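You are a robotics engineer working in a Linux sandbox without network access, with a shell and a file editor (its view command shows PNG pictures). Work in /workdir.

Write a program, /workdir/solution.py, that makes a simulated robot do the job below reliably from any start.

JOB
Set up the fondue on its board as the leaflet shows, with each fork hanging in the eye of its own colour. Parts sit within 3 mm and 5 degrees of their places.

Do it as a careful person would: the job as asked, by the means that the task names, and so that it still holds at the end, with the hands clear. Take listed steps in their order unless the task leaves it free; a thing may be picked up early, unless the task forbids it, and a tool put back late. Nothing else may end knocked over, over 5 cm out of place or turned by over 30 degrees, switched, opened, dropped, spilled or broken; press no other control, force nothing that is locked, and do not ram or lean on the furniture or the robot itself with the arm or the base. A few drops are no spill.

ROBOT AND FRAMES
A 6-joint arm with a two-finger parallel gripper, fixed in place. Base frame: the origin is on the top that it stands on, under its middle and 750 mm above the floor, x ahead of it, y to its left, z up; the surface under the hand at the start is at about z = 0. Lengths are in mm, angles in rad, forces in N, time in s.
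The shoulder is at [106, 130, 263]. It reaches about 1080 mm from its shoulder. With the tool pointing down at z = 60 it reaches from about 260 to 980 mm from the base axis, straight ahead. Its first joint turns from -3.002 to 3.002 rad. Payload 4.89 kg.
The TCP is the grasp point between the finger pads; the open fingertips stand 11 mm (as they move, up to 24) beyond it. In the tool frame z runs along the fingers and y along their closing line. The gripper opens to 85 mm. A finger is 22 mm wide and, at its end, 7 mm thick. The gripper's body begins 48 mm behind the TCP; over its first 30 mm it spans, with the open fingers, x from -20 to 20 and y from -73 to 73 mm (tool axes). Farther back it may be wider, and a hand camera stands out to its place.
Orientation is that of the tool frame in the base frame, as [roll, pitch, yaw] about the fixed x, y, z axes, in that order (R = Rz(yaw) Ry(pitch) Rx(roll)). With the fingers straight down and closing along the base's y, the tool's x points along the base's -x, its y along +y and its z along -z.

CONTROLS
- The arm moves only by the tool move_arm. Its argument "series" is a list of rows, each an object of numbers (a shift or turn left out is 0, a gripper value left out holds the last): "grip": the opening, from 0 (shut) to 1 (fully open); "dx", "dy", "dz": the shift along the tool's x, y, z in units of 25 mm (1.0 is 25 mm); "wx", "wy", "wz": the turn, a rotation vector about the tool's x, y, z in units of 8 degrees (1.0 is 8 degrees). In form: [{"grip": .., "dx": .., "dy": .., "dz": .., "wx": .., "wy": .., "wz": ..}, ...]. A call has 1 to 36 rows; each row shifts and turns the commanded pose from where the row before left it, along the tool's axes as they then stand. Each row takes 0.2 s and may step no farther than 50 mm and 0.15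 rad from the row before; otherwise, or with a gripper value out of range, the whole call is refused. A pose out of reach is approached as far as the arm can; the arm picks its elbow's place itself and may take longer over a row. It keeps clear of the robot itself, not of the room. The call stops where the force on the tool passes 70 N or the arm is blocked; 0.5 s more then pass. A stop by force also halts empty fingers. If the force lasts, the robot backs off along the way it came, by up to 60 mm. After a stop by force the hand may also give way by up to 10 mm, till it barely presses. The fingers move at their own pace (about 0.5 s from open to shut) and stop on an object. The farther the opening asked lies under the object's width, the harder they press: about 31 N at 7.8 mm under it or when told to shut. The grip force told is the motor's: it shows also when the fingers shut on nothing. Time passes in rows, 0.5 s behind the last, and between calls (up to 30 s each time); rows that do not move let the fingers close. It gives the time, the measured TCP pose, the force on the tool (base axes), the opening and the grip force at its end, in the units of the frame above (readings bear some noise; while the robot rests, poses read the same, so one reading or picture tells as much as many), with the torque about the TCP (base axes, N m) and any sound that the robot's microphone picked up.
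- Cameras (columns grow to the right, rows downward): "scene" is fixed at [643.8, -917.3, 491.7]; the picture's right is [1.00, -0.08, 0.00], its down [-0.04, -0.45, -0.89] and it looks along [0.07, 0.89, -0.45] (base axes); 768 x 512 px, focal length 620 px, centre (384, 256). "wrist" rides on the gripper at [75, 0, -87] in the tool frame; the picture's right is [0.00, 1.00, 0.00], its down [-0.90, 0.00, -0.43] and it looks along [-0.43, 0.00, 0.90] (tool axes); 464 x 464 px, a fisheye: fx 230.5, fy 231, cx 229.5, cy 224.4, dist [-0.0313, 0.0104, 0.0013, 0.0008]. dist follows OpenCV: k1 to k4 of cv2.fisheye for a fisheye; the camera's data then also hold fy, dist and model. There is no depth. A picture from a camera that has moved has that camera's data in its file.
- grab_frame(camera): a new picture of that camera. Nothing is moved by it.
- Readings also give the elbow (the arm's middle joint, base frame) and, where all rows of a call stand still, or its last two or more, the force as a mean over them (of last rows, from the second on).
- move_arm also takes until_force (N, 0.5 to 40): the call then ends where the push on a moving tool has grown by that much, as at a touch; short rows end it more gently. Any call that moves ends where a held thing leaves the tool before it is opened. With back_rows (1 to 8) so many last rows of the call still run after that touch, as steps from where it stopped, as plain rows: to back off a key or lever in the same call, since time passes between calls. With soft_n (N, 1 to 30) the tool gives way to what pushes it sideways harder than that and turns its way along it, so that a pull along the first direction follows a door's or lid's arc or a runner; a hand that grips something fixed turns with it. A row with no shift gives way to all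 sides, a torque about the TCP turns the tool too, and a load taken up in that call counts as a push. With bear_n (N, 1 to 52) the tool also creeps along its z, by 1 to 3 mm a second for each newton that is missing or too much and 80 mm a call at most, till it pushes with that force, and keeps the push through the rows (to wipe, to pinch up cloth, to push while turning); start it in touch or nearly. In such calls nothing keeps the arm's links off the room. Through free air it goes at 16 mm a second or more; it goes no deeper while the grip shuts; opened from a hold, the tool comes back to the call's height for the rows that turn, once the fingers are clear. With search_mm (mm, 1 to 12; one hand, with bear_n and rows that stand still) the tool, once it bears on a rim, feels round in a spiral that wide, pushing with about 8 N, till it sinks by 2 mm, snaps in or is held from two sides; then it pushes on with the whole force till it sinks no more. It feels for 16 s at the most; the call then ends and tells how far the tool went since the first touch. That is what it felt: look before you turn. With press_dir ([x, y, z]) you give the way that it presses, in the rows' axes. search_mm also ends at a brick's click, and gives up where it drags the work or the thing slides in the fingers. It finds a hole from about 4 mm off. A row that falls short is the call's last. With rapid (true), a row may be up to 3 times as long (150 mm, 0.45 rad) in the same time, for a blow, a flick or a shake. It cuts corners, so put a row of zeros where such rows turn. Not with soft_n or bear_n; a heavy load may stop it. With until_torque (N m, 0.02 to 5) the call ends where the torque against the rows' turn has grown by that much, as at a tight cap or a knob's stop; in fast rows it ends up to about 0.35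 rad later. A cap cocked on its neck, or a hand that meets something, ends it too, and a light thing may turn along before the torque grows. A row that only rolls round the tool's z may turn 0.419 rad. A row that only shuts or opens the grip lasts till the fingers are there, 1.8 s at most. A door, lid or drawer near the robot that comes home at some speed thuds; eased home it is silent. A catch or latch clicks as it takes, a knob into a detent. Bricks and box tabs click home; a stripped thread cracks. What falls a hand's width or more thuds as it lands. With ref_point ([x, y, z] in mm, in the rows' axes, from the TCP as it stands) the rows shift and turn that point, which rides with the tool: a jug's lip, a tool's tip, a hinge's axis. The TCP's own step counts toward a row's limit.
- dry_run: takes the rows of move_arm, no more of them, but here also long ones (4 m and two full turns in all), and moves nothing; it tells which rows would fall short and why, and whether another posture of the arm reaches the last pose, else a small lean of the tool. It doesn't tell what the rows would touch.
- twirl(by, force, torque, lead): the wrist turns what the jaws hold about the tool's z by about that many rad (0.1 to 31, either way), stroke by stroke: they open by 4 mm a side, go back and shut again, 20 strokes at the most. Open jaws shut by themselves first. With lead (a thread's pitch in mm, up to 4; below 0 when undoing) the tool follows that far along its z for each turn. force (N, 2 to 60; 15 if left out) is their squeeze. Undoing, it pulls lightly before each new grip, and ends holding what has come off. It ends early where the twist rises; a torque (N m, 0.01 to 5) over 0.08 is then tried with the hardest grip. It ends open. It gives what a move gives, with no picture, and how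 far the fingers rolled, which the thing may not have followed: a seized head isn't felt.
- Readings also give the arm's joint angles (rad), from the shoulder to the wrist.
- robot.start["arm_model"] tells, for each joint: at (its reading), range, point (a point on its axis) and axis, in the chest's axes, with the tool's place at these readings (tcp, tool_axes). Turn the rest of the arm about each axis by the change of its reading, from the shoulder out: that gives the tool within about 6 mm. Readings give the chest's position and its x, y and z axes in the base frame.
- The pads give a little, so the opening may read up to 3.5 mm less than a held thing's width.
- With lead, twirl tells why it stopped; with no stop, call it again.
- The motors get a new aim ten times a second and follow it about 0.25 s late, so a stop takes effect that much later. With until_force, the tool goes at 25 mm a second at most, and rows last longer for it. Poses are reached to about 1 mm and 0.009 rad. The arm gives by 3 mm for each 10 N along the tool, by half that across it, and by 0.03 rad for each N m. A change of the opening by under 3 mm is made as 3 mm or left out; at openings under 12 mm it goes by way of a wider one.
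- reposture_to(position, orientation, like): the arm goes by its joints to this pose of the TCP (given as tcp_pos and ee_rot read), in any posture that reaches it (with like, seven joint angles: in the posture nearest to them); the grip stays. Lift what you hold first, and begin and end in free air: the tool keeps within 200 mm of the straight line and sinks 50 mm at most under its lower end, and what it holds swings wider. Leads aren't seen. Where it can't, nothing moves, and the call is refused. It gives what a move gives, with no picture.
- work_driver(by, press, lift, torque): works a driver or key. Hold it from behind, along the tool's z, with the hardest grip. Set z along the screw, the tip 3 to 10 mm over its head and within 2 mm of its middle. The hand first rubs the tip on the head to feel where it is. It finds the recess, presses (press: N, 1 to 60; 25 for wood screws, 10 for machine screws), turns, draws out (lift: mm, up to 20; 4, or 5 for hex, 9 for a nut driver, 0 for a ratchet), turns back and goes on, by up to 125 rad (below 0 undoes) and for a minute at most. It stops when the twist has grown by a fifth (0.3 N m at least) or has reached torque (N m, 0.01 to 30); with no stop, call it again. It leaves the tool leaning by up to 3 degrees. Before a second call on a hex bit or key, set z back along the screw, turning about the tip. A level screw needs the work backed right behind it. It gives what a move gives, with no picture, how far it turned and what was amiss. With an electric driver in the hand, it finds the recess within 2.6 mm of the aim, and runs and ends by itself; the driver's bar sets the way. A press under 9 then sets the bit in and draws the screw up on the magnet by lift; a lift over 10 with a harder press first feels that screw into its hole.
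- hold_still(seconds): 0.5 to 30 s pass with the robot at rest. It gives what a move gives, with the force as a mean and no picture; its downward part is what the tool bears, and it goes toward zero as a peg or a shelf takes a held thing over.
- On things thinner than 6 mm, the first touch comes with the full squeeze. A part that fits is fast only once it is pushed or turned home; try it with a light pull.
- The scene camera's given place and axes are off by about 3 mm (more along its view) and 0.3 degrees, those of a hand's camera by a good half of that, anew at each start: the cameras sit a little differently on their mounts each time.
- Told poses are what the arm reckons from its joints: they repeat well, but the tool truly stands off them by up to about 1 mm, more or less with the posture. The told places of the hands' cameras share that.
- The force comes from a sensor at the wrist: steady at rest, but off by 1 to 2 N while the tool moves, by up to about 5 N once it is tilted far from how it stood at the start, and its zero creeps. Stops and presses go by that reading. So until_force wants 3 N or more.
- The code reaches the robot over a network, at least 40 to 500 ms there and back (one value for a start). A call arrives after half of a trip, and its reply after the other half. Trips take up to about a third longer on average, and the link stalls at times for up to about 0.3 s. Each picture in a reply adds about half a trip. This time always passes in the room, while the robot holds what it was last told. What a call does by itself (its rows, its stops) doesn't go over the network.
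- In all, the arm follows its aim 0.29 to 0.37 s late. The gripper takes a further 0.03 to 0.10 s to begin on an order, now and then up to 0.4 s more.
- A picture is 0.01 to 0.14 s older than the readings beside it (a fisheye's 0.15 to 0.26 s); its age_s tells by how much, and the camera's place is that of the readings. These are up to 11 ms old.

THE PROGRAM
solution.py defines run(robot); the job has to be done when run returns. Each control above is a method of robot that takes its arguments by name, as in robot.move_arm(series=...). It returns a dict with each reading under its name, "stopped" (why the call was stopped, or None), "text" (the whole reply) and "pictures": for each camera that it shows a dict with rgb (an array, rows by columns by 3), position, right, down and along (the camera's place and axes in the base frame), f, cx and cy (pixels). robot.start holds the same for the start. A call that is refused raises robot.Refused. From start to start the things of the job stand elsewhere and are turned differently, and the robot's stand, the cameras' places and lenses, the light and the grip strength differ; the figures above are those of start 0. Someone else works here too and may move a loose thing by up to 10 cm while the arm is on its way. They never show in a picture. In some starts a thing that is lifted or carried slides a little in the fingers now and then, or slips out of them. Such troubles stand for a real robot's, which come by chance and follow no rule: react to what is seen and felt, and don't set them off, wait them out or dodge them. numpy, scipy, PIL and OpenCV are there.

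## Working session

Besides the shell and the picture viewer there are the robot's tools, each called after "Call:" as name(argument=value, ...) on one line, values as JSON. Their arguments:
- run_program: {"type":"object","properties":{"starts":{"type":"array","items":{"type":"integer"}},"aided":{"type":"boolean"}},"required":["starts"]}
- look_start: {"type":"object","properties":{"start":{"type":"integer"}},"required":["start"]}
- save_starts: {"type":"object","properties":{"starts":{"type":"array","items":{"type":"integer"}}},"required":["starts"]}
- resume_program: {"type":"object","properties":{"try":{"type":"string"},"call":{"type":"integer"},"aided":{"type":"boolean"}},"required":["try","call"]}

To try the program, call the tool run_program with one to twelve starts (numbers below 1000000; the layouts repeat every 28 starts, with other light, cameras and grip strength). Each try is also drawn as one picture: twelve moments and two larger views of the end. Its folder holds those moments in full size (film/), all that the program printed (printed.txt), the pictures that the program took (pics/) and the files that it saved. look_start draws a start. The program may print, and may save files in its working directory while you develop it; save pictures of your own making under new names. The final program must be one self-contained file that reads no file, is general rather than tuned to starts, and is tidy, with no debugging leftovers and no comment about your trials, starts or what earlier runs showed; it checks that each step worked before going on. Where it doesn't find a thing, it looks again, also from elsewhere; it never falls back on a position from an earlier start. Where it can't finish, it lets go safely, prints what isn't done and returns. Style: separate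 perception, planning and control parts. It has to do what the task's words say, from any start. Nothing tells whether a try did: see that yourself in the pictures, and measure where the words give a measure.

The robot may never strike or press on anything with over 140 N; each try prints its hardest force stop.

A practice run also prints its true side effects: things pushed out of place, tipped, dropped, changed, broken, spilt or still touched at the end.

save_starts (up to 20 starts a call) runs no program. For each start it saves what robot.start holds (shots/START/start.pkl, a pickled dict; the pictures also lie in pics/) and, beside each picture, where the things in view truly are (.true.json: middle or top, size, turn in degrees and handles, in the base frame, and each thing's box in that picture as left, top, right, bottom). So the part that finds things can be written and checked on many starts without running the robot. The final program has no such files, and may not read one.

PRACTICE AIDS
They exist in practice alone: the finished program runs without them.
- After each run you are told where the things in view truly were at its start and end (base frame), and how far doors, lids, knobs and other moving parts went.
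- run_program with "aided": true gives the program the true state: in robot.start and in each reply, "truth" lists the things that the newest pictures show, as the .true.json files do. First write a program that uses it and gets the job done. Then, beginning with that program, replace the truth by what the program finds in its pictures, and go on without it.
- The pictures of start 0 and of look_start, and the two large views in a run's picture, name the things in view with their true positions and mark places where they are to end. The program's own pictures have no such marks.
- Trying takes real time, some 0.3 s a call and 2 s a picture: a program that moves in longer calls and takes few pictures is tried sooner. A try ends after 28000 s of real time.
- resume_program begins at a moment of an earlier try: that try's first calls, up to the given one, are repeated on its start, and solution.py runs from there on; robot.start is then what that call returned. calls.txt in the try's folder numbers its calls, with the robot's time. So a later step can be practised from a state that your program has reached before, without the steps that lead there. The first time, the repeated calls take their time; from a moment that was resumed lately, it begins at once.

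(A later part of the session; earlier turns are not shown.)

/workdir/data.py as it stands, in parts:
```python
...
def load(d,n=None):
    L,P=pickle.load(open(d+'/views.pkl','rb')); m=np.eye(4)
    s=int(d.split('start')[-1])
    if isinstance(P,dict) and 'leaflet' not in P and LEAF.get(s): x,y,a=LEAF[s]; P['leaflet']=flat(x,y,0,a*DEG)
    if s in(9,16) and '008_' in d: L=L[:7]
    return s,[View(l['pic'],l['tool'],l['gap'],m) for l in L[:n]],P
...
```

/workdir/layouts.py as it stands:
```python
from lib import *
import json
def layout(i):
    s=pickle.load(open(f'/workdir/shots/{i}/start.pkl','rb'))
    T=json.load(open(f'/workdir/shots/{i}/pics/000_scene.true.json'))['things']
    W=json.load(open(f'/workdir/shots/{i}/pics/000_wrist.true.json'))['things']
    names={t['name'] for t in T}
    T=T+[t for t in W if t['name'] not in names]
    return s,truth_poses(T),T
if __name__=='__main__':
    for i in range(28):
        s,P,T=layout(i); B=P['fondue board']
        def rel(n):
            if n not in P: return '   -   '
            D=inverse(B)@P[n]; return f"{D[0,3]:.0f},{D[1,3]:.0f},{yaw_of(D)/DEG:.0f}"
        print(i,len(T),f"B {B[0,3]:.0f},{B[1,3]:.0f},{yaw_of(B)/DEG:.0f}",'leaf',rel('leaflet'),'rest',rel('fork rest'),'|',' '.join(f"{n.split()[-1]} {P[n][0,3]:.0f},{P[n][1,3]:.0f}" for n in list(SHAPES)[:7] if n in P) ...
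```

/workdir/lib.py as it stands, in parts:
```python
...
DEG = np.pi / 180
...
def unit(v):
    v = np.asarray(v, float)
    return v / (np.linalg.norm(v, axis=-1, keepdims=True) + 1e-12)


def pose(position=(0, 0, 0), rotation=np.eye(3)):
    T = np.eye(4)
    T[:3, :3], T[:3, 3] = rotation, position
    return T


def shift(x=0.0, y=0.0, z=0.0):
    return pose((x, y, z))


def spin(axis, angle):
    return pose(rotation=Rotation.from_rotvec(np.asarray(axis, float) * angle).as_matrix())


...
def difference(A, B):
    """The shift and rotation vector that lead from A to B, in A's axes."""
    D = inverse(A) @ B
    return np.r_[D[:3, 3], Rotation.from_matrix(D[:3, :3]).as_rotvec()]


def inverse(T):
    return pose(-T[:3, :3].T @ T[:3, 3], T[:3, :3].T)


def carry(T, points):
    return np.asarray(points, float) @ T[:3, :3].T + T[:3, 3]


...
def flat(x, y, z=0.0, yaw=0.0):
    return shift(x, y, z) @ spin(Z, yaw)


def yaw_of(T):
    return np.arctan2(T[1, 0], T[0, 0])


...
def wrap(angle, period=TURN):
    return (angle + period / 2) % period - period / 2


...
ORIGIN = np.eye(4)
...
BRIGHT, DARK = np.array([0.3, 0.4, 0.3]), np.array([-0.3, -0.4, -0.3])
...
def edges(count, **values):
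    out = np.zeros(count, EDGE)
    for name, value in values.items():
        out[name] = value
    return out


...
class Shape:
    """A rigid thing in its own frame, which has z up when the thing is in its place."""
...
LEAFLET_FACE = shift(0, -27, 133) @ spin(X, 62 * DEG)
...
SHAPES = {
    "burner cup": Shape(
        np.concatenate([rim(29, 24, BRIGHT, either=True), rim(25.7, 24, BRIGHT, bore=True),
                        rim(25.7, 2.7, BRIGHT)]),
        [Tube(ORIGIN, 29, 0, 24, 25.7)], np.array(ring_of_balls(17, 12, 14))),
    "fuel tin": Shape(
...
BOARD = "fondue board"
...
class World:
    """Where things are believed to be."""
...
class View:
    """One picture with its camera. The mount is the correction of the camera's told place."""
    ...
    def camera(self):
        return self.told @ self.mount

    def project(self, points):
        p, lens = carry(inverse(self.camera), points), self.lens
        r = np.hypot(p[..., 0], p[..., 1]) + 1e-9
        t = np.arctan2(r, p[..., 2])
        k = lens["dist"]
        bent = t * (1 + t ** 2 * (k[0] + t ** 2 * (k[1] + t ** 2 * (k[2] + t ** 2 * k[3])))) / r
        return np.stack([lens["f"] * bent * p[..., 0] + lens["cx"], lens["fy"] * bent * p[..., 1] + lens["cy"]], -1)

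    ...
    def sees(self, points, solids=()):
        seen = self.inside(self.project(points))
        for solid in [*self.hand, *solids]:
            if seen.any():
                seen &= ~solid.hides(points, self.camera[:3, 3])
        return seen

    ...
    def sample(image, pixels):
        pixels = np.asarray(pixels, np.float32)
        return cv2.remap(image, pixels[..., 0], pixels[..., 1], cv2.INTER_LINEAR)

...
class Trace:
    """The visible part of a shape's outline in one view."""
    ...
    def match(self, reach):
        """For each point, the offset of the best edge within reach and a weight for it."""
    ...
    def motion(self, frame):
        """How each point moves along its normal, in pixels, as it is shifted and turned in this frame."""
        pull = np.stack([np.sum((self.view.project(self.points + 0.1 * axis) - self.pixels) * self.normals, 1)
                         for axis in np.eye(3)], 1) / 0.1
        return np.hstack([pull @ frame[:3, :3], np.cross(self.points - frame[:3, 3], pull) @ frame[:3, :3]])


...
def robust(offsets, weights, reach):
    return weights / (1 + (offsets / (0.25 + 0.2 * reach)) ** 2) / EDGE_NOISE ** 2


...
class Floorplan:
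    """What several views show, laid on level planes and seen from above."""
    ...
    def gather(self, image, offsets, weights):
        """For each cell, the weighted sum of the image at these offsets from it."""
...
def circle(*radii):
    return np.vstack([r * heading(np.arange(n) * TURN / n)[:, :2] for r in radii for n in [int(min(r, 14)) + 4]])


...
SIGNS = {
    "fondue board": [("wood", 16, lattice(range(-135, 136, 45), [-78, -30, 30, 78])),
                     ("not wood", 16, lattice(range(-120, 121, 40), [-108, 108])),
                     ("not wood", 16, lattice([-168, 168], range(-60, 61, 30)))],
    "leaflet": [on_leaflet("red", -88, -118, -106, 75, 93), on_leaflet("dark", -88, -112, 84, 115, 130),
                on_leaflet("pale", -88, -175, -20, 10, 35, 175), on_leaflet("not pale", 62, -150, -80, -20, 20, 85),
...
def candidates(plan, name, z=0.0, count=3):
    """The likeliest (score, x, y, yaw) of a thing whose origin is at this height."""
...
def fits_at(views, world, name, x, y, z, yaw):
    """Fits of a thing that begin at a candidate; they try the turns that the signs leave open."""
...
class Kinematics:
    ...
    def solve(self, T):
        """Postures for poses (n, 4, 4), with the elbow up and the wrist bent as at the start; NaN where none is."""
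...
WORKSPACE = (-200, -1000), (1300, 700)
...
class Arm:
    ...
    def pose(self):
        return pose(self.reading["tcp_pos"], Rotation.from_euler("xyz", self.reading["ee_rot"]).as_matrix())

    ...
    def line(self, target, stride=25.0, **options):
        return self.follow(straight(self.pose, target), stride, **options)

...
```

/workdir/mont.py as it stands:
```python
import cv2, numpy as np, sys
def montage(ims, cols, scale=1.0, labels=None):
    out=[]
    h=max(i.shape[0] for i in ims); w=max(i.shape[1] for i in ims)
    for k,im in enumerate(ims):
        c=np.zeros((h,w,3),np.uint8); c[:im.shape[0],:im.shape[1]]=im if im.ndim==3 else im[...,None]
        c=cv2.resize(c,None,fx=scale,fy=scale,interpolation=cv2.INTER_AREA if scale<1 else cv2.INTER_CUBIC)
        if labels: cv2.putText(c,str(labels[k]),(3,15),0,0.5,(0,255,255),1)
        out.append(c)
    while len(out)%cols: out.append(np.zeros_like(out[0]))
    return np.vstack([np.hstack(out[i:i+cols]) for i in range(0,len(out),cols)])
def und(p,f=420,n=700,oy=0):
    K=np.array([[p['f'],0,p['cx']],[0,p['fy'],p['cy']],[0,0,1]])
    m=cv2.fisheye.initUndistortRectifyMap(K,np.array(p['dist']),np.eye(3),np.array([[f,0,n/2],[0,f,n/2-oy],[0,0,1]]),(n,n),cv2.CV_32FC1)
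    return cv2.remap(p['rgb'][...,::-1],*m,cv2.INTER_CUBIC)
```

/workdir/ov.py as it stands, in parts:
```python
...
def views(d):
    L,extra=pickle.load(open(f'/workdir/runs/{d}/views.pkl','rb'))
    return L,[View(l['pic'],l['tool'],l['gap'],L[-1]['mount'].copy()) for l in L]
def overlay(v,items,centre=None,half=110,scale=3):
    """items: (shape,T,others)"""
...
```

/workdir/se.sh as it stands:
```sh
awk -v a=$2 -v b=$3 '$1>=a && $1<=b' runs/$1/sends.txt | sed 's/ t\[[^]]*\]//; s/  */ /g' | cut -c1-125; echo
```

View /workdir/v/a.png

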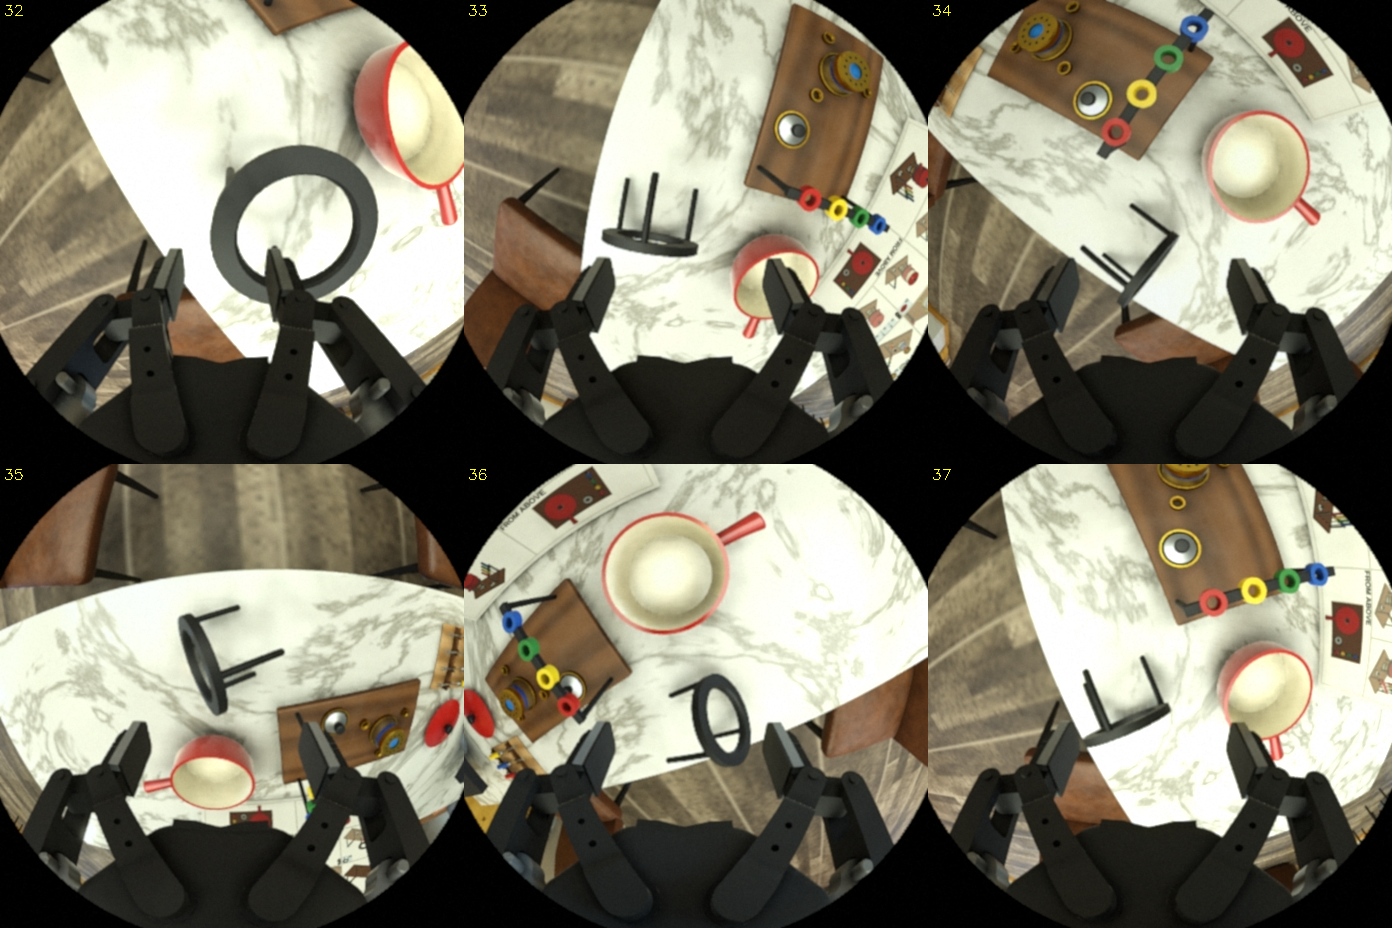

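View /workdir/runs/018_start74/film/08_292s.png

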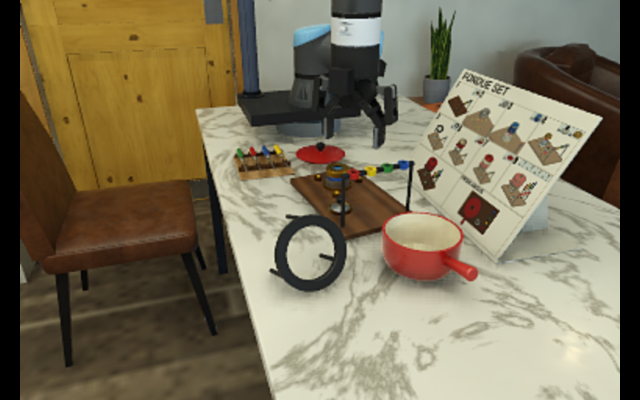

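```bash
cd /workdir; python - <<'E'
from ov import *
L,V=views('018_start78')
ims=[l['pic']['rgb'][...,::-1].copy() for l in L[0:12]]
cv2.imwrite('v/a.png',montage(ims,4,0.8,range(12)))
w=World(); w.poses={BOARD:L[20]['world'].get(BOARD,L[-1]['world'][BOARD])}
T=L[-1]['world']['leaflet']; print(T[:3,3],yaw_of(T)/DEG)
for n in (9,11,17):
    plan=Floorplan(V[:n],*WORKSPACE,5)
    for c in candidates(plan,'leaflet',0,5):
        f=fits_at(V[:n],w,'leaflet',c[1],c[2],0,c[3])[0]
        print(n,np.round(c[:3],3),round(c[3]/DEG),f'{f.merit:.2f}',f.points,f.pose[:2,3],round(yaw_of(f.pose)/DEG))
    f=fits_at(V[:n],w,'leaflet',*T[:3,3],yaw_of(T))[0]; print('true',f.merit,f.points)
    i,j=((T[:2,3]-plan.low)/5).round().astype(int)
    for look,h,pts in SIGNS['leaflet']:
        print(look,plan.gather(plan.look(look.split()[-1],h),pts@T[:2,:2].T,np.full(len(pts),1/len(pts)))[j,i].round(2),end='; ')
    print()
E
```

```text
[762.5  142.21  -0.01] -11.984413450813774
9 [  0.34 765.   140.  ] 348 0.25 242 [761.76 141.26] -12
9 [   0.09  885.   -275.  ] 116 0.10 142 [ 882.37 -266.93] 116
9 [   0.09  845.   -260.  ] 92 0.00 0 [ 845. -260.] 92
9 [   0.08  840.   -225.  ] 92 0.00 0 [ 840. -225.] 92
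9 [   0.08  780.   -125.  ] 28 0.10 195 [ 774.21 -128.12] 28
true 0.4716043666670658 242
red 0.95; dark 0.93; pale 1.0; not pale 0.4; pale 0.95; 
11 [  0.3 765.  140. ] 348 0.25 443 [761.75 141.85] -12
11 [   0.1  885.  -270. ] 112 0.18 73 [ 882.38 -256.97] 112
11 [   0.08  845.   -230.  ] 96 0.00 0 [ 845. -230.] 96
11 [   0.08  780.   -120.  ] 24 0.09 270 [ 770.89 -124.36] 24
11 [   0.08  820.   -205.  ] 76 0.00 0 [ 820. -205.] 76
true 0.2912179432426072 441
red 0.92; dark 0.87; pale 1.0; not pale 0.43; pale 0.95; 
17 [  0.3 765.  140. ] 348 0.21 572 [761.34 141.86] -12
17 [   0.1  885.  -275. ] 112 0.15 99 [ 879.32 -250.6 ] 112
17 [   0.1  935.  -255. ] 140 0.05 262 [ 933.18 -253.95] 140
17 [   0.09  830.   -215.  ] 84 0.00 0 [ 830. -215.] 84
17 [   0.08  865.   -245.  ] 104 0.19 60 [ 868.9  -250.65] 104
true 0.34232731441351005 571
red 0.88; dark 0.85; pale 1.0; not pale 0.4; pale 0.97; 
```

View /workdir/v/a.png

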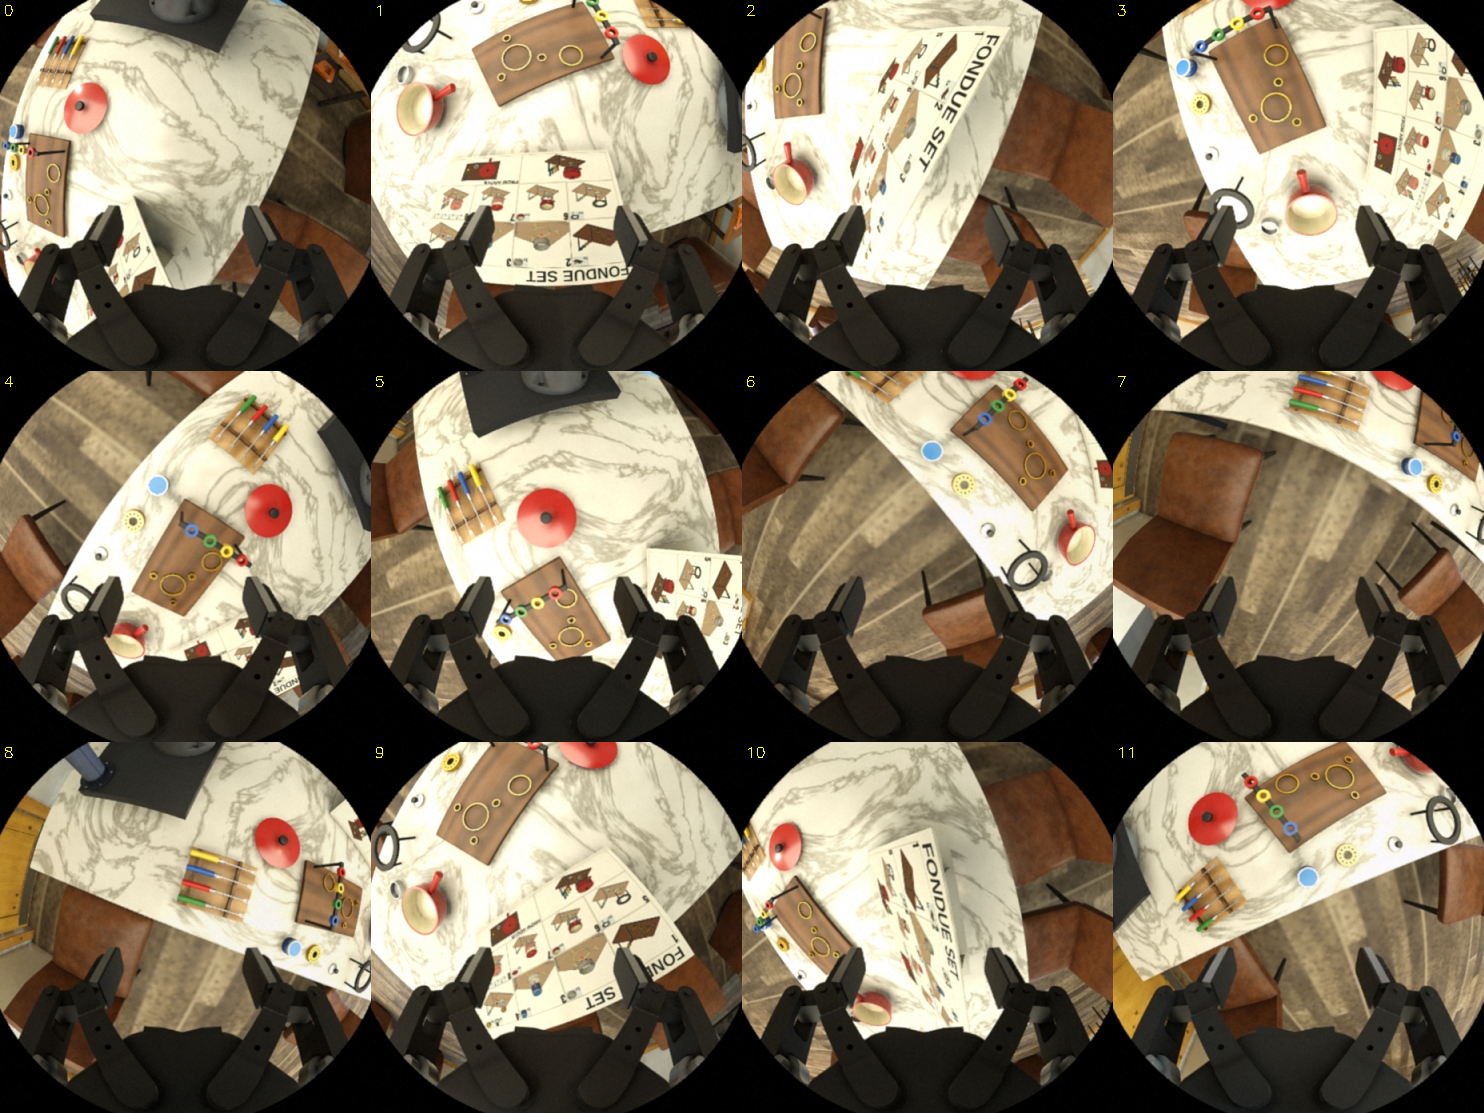

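```bash
cd /workdir; python - <<'E'
from ov import *
L,V=views('018_start78')
T=L[-1]['world']['leaflet']
ims=[overlay(V[i],[(SHAPES['leaflet'],T,[])],half=125,scale=2.8) for i in (1,3,9,10)]
cv2.imwrite('v/a.png',montage(ims,2,1.0,(1,3,9,10)))
print(difference(ORIGIN,L[-1]['mount']))
E
```

```text
[ 0.86  0.04 -0.35 -0.    0.   -0.  ]
```

View /workdir/v/a.png

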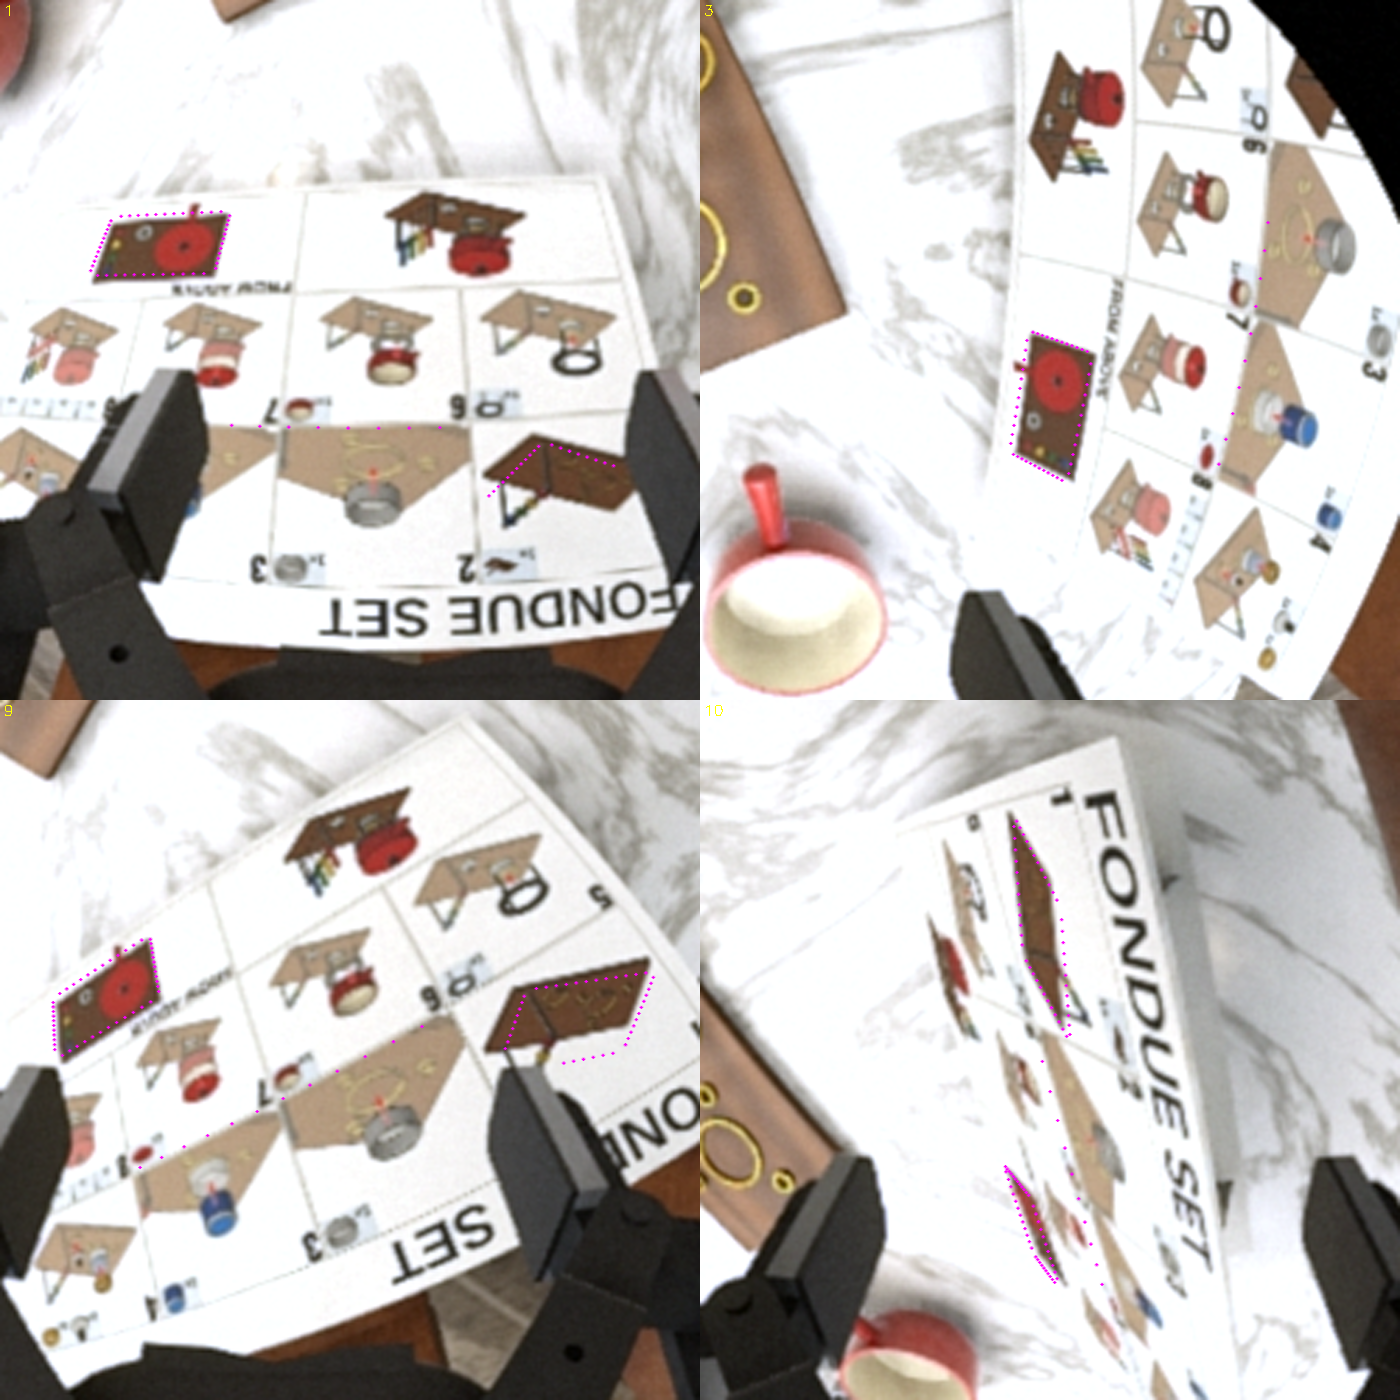

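```bash
cd /workdir; cat > t28.py <<'E'
from ov import *
import glob
def rect(v,T,s=1.2):
    u,w=np.meshgrid(np.arange(-220,220,1/s),np.arange(160,-160,-1/s))
    P=carry(T@LEAFLET_FACE,np.stack([u,w,0*u],-1))
    im=View.sample(v.rgb,v.project(P)); ok=v.sees(P.reshape(-1,3)).reshape(u.shape)
    sight=v.camera[:3,3]-P; wt=np.clip(sight@(T@LEAFLET_FACE)[:3,2],0,None)**2/np.linalg.norm(sight,axis=-1)**4*ok
    return im,wt
ims=[];lab=[]
for d in sorted(glob.glob('runs/01[78]_start*'))[:18]:
    d=d[5:]
    try: L,V=views(d)
    except Exception as e: print(d,e); continue
    t=[t for l in L[:9] for t in l['truth'] or [] if t['name']=='leaflet'][0]
    T=flat(*t['centre'][:2],0,t['yaw']*DEG)
    ws=[l['world']['leaflet'] for l in L if 'leaflet' in l['world']]; T=ws[0]
    R=[rect(v,T) for v in V[:15]]
    W=np.array([r[1] for r in R]); W=(W/(W.max(0)+1e-20))**8
    im=sum(r[0]*w[...,None] for r,w in zip(R,W))/(W.sum(0)[...,None]+1e-9)
    ims.append(im[...,::-1].astype(np.uint8)); lab.append(d)
cv2.imwrite('v/a.png',montage(ims[:12],3,0.95,lab))
E
python t28.py
```

```text
(no output)
```

View /workdir/v/a.png

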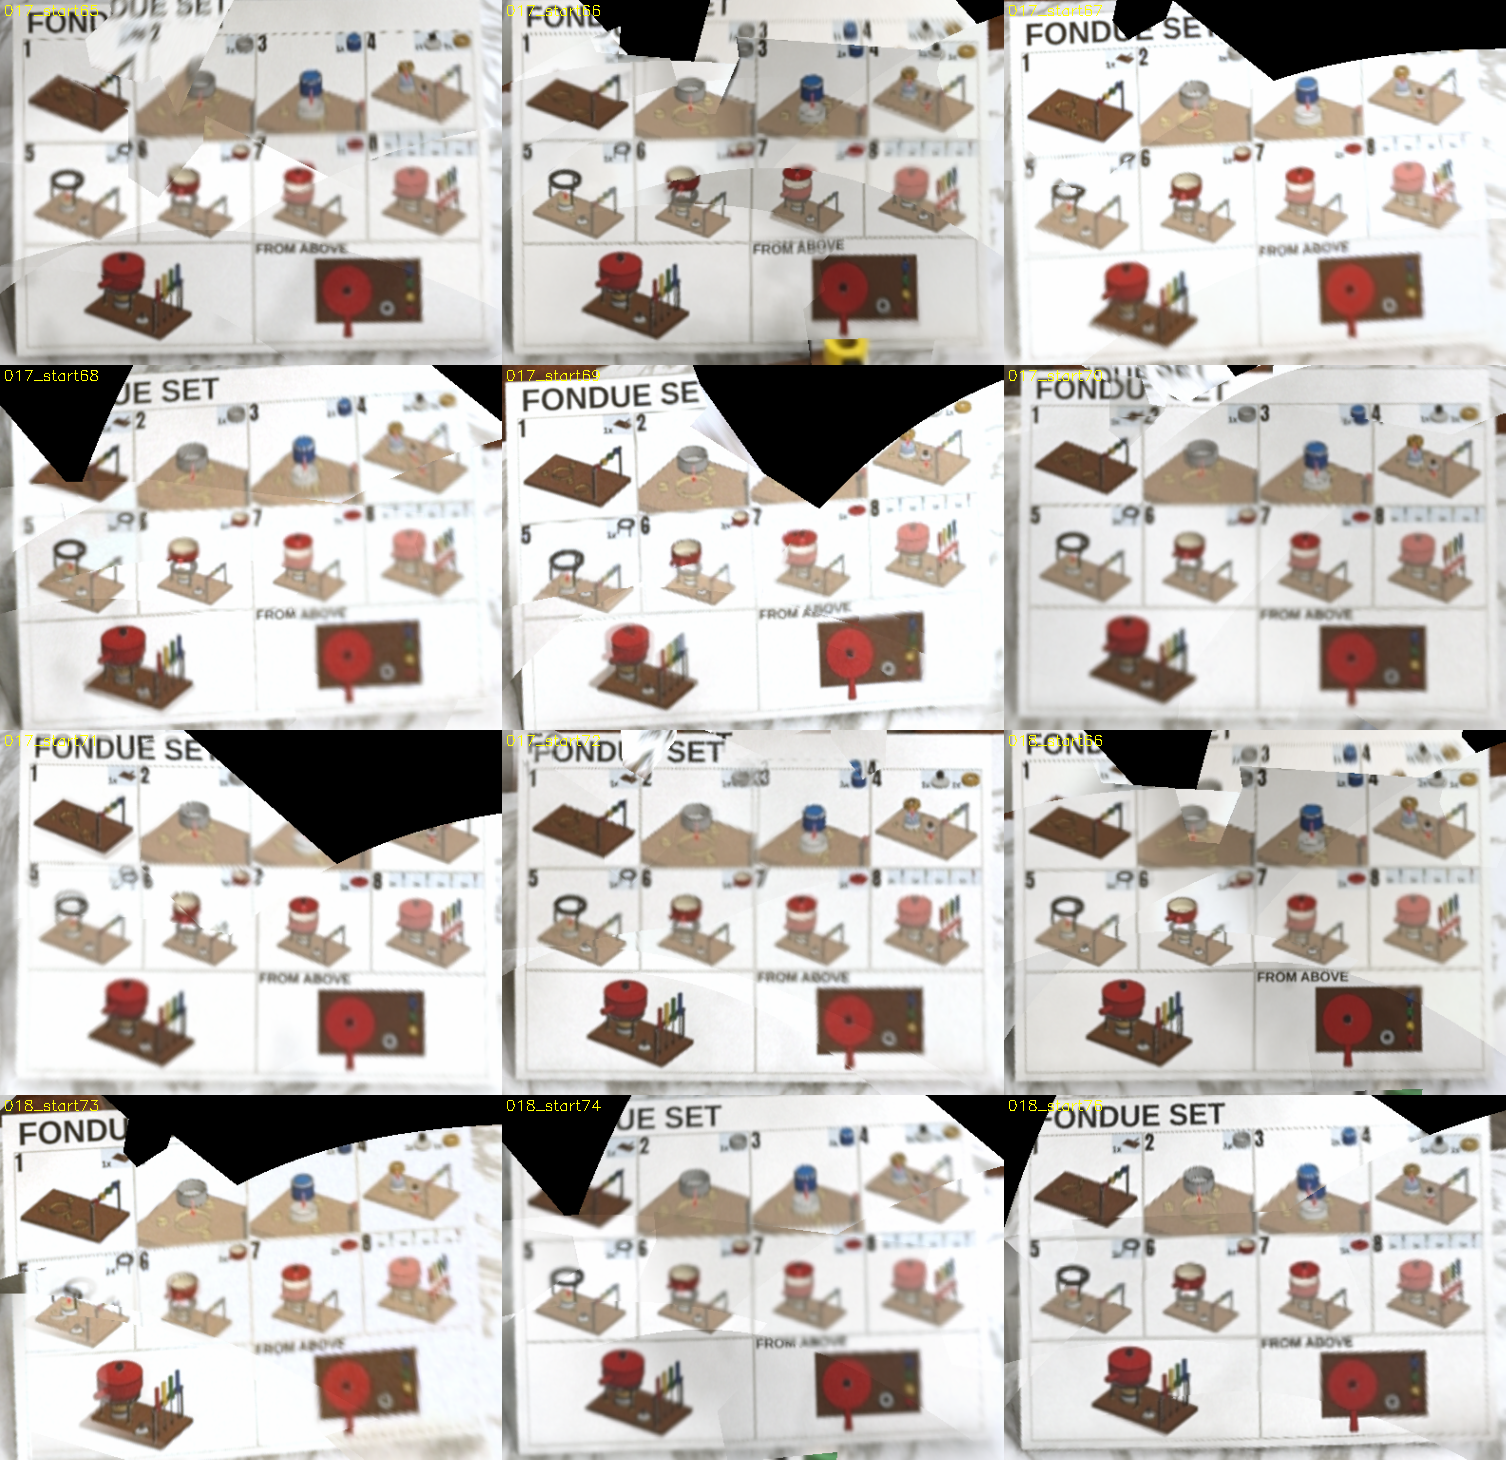

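```bash
cd /workdir; cat > t29.py <<'E'
from ov import *
import glob
def rect(v,T,s=3):
    u,w=np.meshgrid(np.arange(-220,220,1/s),np.arange(160,-160,-1/s))
    P=carry(T@LEAFLET_FACE,np.stack([u,w,0*u],-1))
    im=View.sample(v.rgb,v.project(P)); ok=View.sample(v.look('free'),v.project(P))>0.99
    sight=v.camera[:3,3]-P; c=np.clip(unit(sight)@(T@LEAFLET_FACE)[:3,2],0,None); wt=(c/np.linalg.norm(sight,axis=-1)*400)**6*ok*(c>0.45)
    return im,wt
tot=0;W=0
for d in sorted(glob.glob('runs/01[5678]_start*')):
    d=d[5:]
    try: L,V=views(d)
    except Exception as e: continue
    tt=[t for l in L[:9] for t in l['truth'] or [] if t['name']=='leaflet']
    if not tt: continue
    t=tt[0]; T=flat(*t['centre'][:2],0,t['yaw']*DEG)
    ws=[l['world']['leaflet'] for l in L if 'leaflet' in l['world']]
    print(d[4:],(ws[-1]-T)[:2,3].round(1),round(wrap(yaw_of(ws[-1])-yaw_of(T))/DEG,1),end=' | ')
    for v in V[:15]:
        im,wt=rect(v,T); wt=np.minimum(wt,1); tot=tot+im*wt[...,None]; W=W+wt
im=(tot/(W[...,None]+1e-9))[...,::-1].astype(np.uint8).copy()
cv2.imwrite('v/leaf.png',im)
for e in SHAPES['leaflet'].outline:
    p=carry(inverse(LEAFLET_FACE),e['at']); cv2.circle(im,(int((p[0]+220)*3),int((160-p[1])*3)),2,(255,0,255),-1)
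for x in range(-200,201,50): cv2.putText(im,str(x),((x+220)*3,12),0,0.4,(255,0,0)); cv2.line(im,((x+220)*3,0),((x+220)*3,20),(255,0,0))
for y in range(-150,151,50): cv2.putText(im,str(y),(2,(160-y)*3),0,0.4,(255,0,0)); cv2.line(im,(0,(160-y)*3),(20,(160-y)*3),(255,0,0))
cv2.imwrite('v/a.png',im)
E
python t29.py
```

```text
start44 [0.1 2.5] -1.4 | start47 [0.9 2.3] -0.7 | start55 [-1.  -3.6] 0.6 | start56 [-3.4 -1.6] -0.8 | start47 [0.9 3.5] -1.0 | start57 [-3.4 -1.5] -0.3 | start59 [-2.2  1.5] 0.0 | start60 [-3.3 -1.3] 0.6 | start61 [-1.   0.8] -1.3 | start63 [-2.2 -1.5] -0.2 | start64 [-2.6  0.6] -0.0 | start65 [-1.4  2.9] -1.3 | start65 [-1.5  2.9] -1.0 | start66 [ 2.5 -0.8] -0.0 | start67 [-0.9  6.4] -3.0 | start68 [1.5 4.8] -3.0 | start69 [-0.7  2.6] -4.0 | start70 [-2.1  1.2] -0.0 | start71 [-2.4 -3.7] 1.0 | start72 [-0.5  2.6] 0.0 | start66 [0.5 1.2] 0.0 | start73 [-4.2  6.5] -4.0 | start74 [0.6 4.8] -2.0 | start76 [-0.7  2.9] -1.0 | start77 [0.2 4. ] -2.0 | start78 [-0.5  0.2] -2.0 | start79 [-2.6  2.1] 1.0 | start80 [-1.3  1.9] 0.0 | start81 [-7.9  7.3] -3.0 | start82 [-6.  -4.5] 0.0 | 
```

View /workdir/v/a.png

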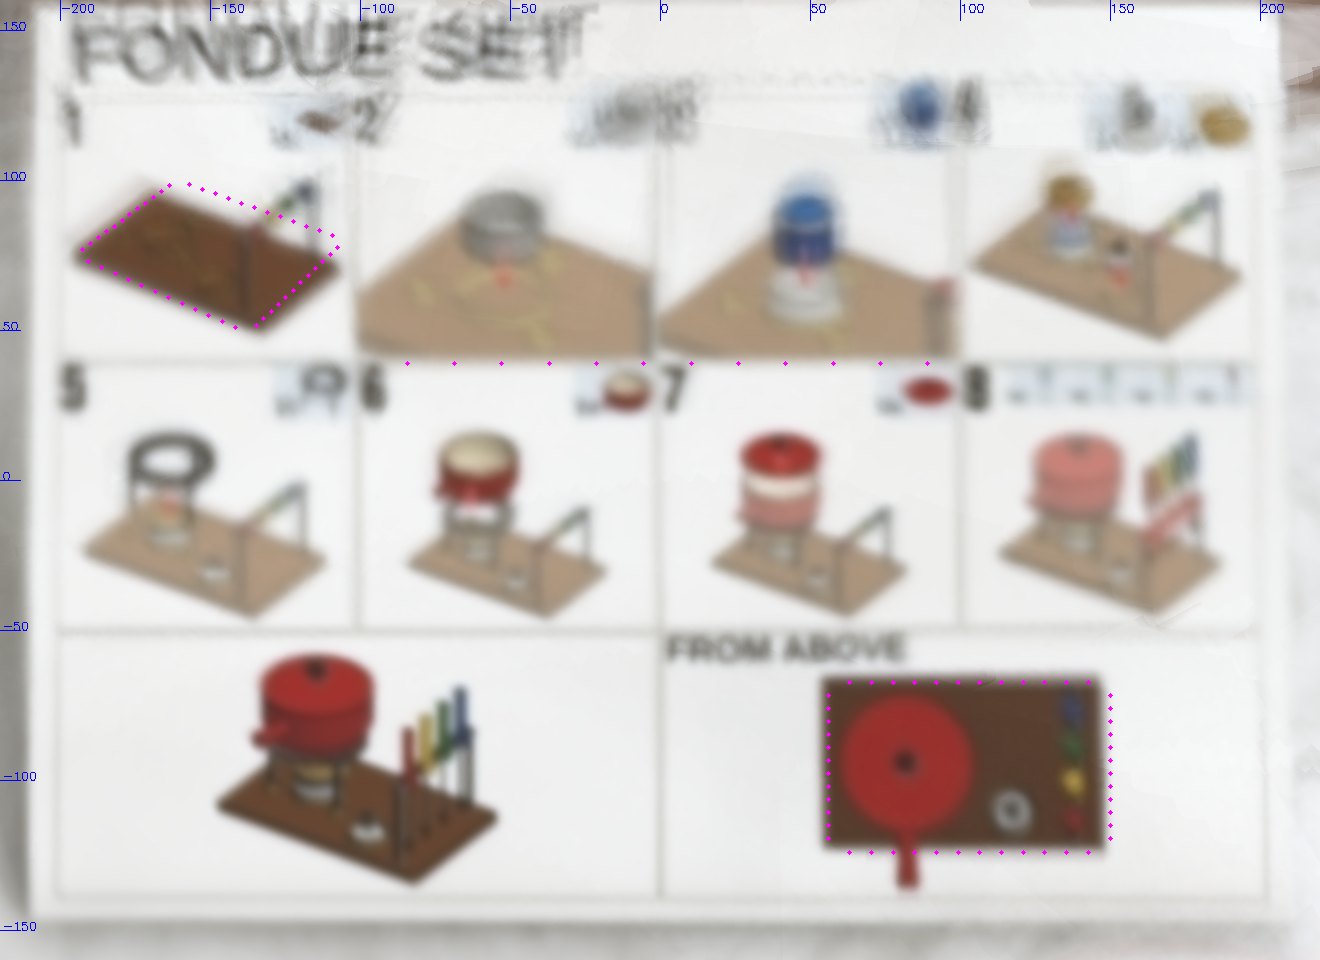

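```bash
cd /workdir; cat > t30.py <<'E'
from ov import *
import glob
from scipy.optimize import least_squares
data=[]
for d in sorted(glob.glob('runs/01[5678]_start*')):
    d=d[5:]
    try: L,V=views(d)
    except Exception as e: continue
    tt=[t for l in L[:9] for t in l['truth'] or [] if t['name']=='leaflet']
    if not tt: continue
    t=tt[0]; data.append((flat(*t['centre'][:2],0,t['yaw']*DEG),V[:15]))
print(tt[0])
px=lambda x,y:(x/3-220,160-y/3)
polys=[[px(822,850),px(1104,850),px(1104,677),px(822,677),px(822,850)],
       [px(160,194),px(73,258),px(262,335),px(341,270)],
       [px(266,762),px(215,805),px(415,886),px(500,818)],
       [px(360,358),px(955,358)],
       [px(82,552),px(252,620),px(327,562)],[px(997,553),px(1157,616),px(1222,563)],[px(970,265),px(1163,342),px(1243,277)]]
sizes=[len(p) for p in polys]
def build(par):
    F=shift(0,-27,133)@spin(X,62*DEG+par[1])@shift(z=par[0]); pts=par[2:].reshape(-1,2); out=[];k=0
    for n in sizes:
        P=carry(F,np.pad(pts[k:k+n],((0,0),(0,1)))); k+=n; nrm=F[:3,2]
        out+=[edges(12,at=np.linspace(a,b,14)[1:-1],along=unit(b-a),cap=nrm,cue=DARK,wall=np.cross(unit(b-a),nrm)) for a,b in zip(P,P[1:])]
    return np.concatenate(out)
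par=np.r_[0,0,np.vstack(polys).ravel()]; par0=par.copy(); Ts=[T for T,_ in data]
for it,reach in enumerate((4,3,3,2,2,1.5)):
    e=build(par); e['girth']=0; sh=Shape(e,[],np.zeros((1,4)),1)
    D=np.array([(build(par+1e-3*np.eye(len(par))[k])['at']-e['at'])/1e-3 for k in range(len(par))])
    n=len(par); N=n+3*len(data); sp=np.r_[5,0.05,np.full(n-2,3.),np.tile([0.7,0.7,0.005],len(data))]
    cur=np.r_[par-par0,np.concatenate([[*(T-T0)[:2,3],wrap(yaw_of(T)-yaw_of(T0))] for T,(T0,_) in zip(Ts,data)])]
    H=np.diag(sp**-2.)*20; g=-cur*sp**-2.*20; hit=cnt=0
    for r,(T,(T0,V)) in enumerate(zip(Ts,data)):
        for v in V:
            if unit(v.camera[:3,3]-carry(T,(0,-27,133)))@(T@LEAFLET_FACE)[:3,2]<0.3: continue
            tr=Trace(v,sh,T)
            if len(tr)<10: continue
            idx=[np.flatnonzero((e['at']==a).all(1))[0] for a in tr.edges['at']]
            off,w=tr.match(reach); M=tr.motion(T); J=np.zeros((len(tr),N))
            J[:,:n]=np.einsum('pc,kpc->pk',M[:,:3],D[:,idx]); M=tr.motion(flat(*T[:3,3])); J[:,n+3*r:n+3*r+3]=M[:,[0,1,5]]
            Jw=J.T*robust(off,w,reach); H+=Jw@J; g+=Jw@off; hit+=np.sum((abs(off)<0.9)*w); cnt+=len(tr)
    dl=np.linalg.solve(H,g); par=par+dl[:n]
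    Ts=[flat(*(T[:2,3]+dl[n+3*r:n+3*r+2]),0,yaw_of(T)+dl[n+3*r+2]) for r,T in enumerate(Ts)]
    print(reach,hit/cnt,par[0],par[1]/DEG)
k=0
for m in sizes: print(par[2:].reshape(-1,2)[k:k+m].round(1).tolist()); k+=m
F=shift(0,-27,133)@spin(X,62*DEG+par[1])@shift(z=par[0]); print(F[:3,3]); print(cur[n:].reshape(-1,3).std(0),cur[n:].reshape(-1,3).mean(0))
E
python t30.py
```

```text
bash:  5390 Killed                     python t30.py
```

```bash
cd /workdir; free -g | head -2; python - <<'E'
s=open('t30.py').read()
s=s.replace("try: L,V=views(d)","try: L,_=pickle.load(open(f'runs/{d}/views.pkl','rb'))")
s=s.replace("t=tt[0]; data.append((flat(*t['centre'][:2],0,t['yaw']*DEG),V[:15]))","""t=tt[0]; T=flat(*t['centre'][:2],0,t['yaw']*DEG); V=[View(l['pic'],l['tool'],l['gap'],L[-1]['mount'].copy()) for l in L[:15]]
    V=sorted([v for v in V if unit(v.camera[:3,3]-carry(T,(0,-27,133)))@(T@LEAFLET_FACE)[:3,2]>0.3],key=lambda v:-len(Trace(v,SHAPES['leaflet'],T)))[:5]
    for v in V: v.rgb=None
    data.append((T,V)); del L""")
open('t30.py','w').write(s)
E
python t30.py
```

```text
               total        used        free      shared  buff/cache   available
Mem:               3           0           3           0           0           3
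{'name': 'leaflet', 'centre': [561.0, 305.0, 133.0], 'size': [420.0, 193.0, 265.0], 'yaw': 40.0, 'tilt': 0, 'foot_top_z': [0.0, 265.0]}
4 0.6975003951604907 -2.9344020211213473 -1.3223469060661648
3 0.9131244703996797 -3.6185494183481186 -1.6712803316291562
3 0.9372005383498531 -3.7724274364727517 -1.7538828851225676
2 0.9399110631649608 -3.7690065250564313 -1.7567779946791833
2 0.9375965507358902 -3.7674208679079677 -1.7582134723590448
1.5 0.9369774383439015 -3.73497566854383 -1.7435429443487178
[[54.0, -122.3], [147.1, -122.4], [147.4, -66.5], [54.2, -67.0], [53.9, -123.3]]
[[-166.6, 95.3], [-199.5, 70.6], [-132.9, 45.5], [-104.3, 67.3]]
[[-130.5, -95.2], [-151.3, -109.1], [-82.1, -134.8], [-52.8, -113.4]]
[[-100.0, 37.2], [98.3, 37.6]]
[[-193.4, -26.1], [-135.4, -47.5], [-109.9, -28.8]]
[[111.2, -27.6], [165.7, -47.3], [189.0, -29.9]]
[[102.2, 68.5], [169.0, 43.5], [196.5, 64.9]]
[  0.   -23.76 131.15]
[0.38 0.47 0.  ] [-0.03 -0.06 -0.  ]
```

```bash
cd /workdir; cat ed.py; grep -l move_leaflet runs/01[5-8]*/events.txt; for d in $(grep -l move_leaflet runs/01[678]*/events.txt | head -3); do r=$(dirname $d); n=$(grep move_leaflet $d | head -1 | cut -d' ' -f1); sh se.sh $(basename $r) $((n-3)) $((n-2)) | head -12; done; cat t6.py
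```

```text
def sub(p,a,b):
    p='/workdir/'+p
    s=open(p).read(); assert a in s,(p,a); assert s.count(a)==1,('many',p,a); open(p,'w').write(s.replace(a,b))
def cut(p,a,b,new):
    """replace from a up to (not including) b"""
    p='/workdir/'+p
    s=open(p).read(); i=s.index(a); j=s.index(b,i) if b else len(s); open(p,'w').write(s[:i]+new+s[j:])
runs/016_start47/events.txt
runs/017_start72/events.txt
runs/018_start79/events.txt
runs/018_start81/events.txt
runs/018_start82/events.txt
17 141.3 n12 p[ 541.2 -224.9 374. ] off[-0.2 -0.9 -0.1] 0.5 f[ 0.2 -0.3 0.6] gap 85.0 0.0 
18 147.3 n11 p[593.1 -63. 330.6] off[-1.2 0.6 -0.3] 0.4 f[-0.8 0.2 -2.7] gap 50.0 0.1 
18 151.9 n16 p[ 595.2 -102.8 255.6] off[ 0.3 0.7 -0.3] 0.4 f[-0.9 0.9 -2.1] gap 50.0 0.2 
18 153.9 n3 p[ 595.2 -102.8 255.9] off[0. 0. 0.3] 0.5 f[-1. 1.4 -1.8] gap 2.8 36.3 
18 155.9 n5 p[ 594.5 -103.4 260.2] off[-0.4 0.1 -1.7] 0.5 f[-1.1 1.1 -5.4] gap 2.8 36.3 
18 160.0 n15 p[606.8 -83.7 263.2] off[0. 0.1 1.3] 0.4 f[-1. -0.2 -5.6] gap 2.8 36.5 
18 162.0 n5 p[607. -83.6 256.8] off[0.2 0.2 0.9] 0.2 f[-0.4 1.5 -1.7] gap 2.8 36.3 
18 163.8 n3 p[606.7 -83.7 256.1] off[-0.3 -0.1 -0.7] 0.0 f[-0.4 0.8 -2.4] gap 50.4 0.1 
18 166.2 n7 p[615.6 -45.3 330.5] off[-0.1 -0.8 -0.5] 0.1 f[-0.6 0.4 -3.1] gap 50.4 0.1 
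18 171.6 n20 p[ 635.1 -214.9 374.1] off[-0. -0.4 0. ] 0.1 f[ 0.5 -0.1 0. ] gap 85.0 0.1 

49 324.4 n12 p[788.5 51.2 364.4] off[0.2 0.2 0.7] 0.4 f[-1. -0.3 -0.1] gap 85.2 0.1 
50 329.8 n13 p[536.9 400.6 358. ] off[-1.8 -1.2 1.5] 0.5 f[ 0.3 -0.5 0. ] gap 85.2 0.1 

49 331.2 n12 p[787.5 51.2 363.1] off[-0.8 0.3 -0.6] 0.2 f[-1.3 0.4 0.6] gap 85.2 0.1 
50 336.7 n13 p[539. 401.5 356.9] off[ 0.3 -0.2 0.4] 0.3 f[-0.2 -0.4 0. ] gap 85.2 0.0 

from layouts import *
import time,sys,os
LEAF={0:(502,327,63),1:(677,176,-7),2:(583,123,-4),6:(701,161,-12),19:(597,-145,1),21:(731,98,6),23:(507,329,51),25:(477,303,35),27:(592,362,40),16:(635,-143,-4),3:(651,122,9),4:(548,366,34),5:(532,48,0),7:(572,342,40),8:(678,112,-2),9:(615,-119,-11)}
for i in (map(int,sys.argv[1:]) if sys.argv[1:] else range(28)):
    s,P,T=layout(i); w=truth_world(T); kin=Kinematics(s); out=[]; t=time.time()
    if i in LEAF: x,y,a=LEAF[i]; w.poses['leaflet']=flat(x,y,0,a*DEG); w.outline_table()
    if 'leaflet' not in w.poses: continue
    for n in list(PARTS)[:int(os.environ.get("N",11))]:
      for k in range(4):
        pr,c=plan_move(kin,w,n); S=plan_leaflet_shift(kin,w,n,w.poses['leaflet'],pr)
        if S is not None: out.append(f"LEAF{difference(w.poses['leaflet'],S)[[1,5]]*(1,57.3)} {pr:.1f}"); w.poses['leaflet']=S; pr,c=plan_move(kin,w,n); out.append(f'{pr:.1f}')
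        lab=lambda n:n.split()[0 if n in FORKS else -1]
        if not c: out.append(f'{lab(n)} NONE'); w.poses[n]=w.seat(n); break
        b=c[0]; tk=b.source@b.hold.entry
        if (b.cost>2.9 or "cup" in n) or b.spot is not None: out.append(f"{lab(b.name)}{'' if b.spot is None else '->%d,%d'%tuple(b.spot[:2,3])} {b.cost:.1f}/{np.arccos(min(1,-tk[2,2]))/DEG:.0f}"+('s' if b.hold.width<4 else '')+('w' if b.hold.width==6 and 'cup' in n else ''))
        w.poses[b.name]=w.seat(n) if b.spot is None else b.spot
        if b.spot is None: w.seated.append(n); break
    print(i,' '.join(out),f'{time.time()-t:.0f}s',flush=True)
```

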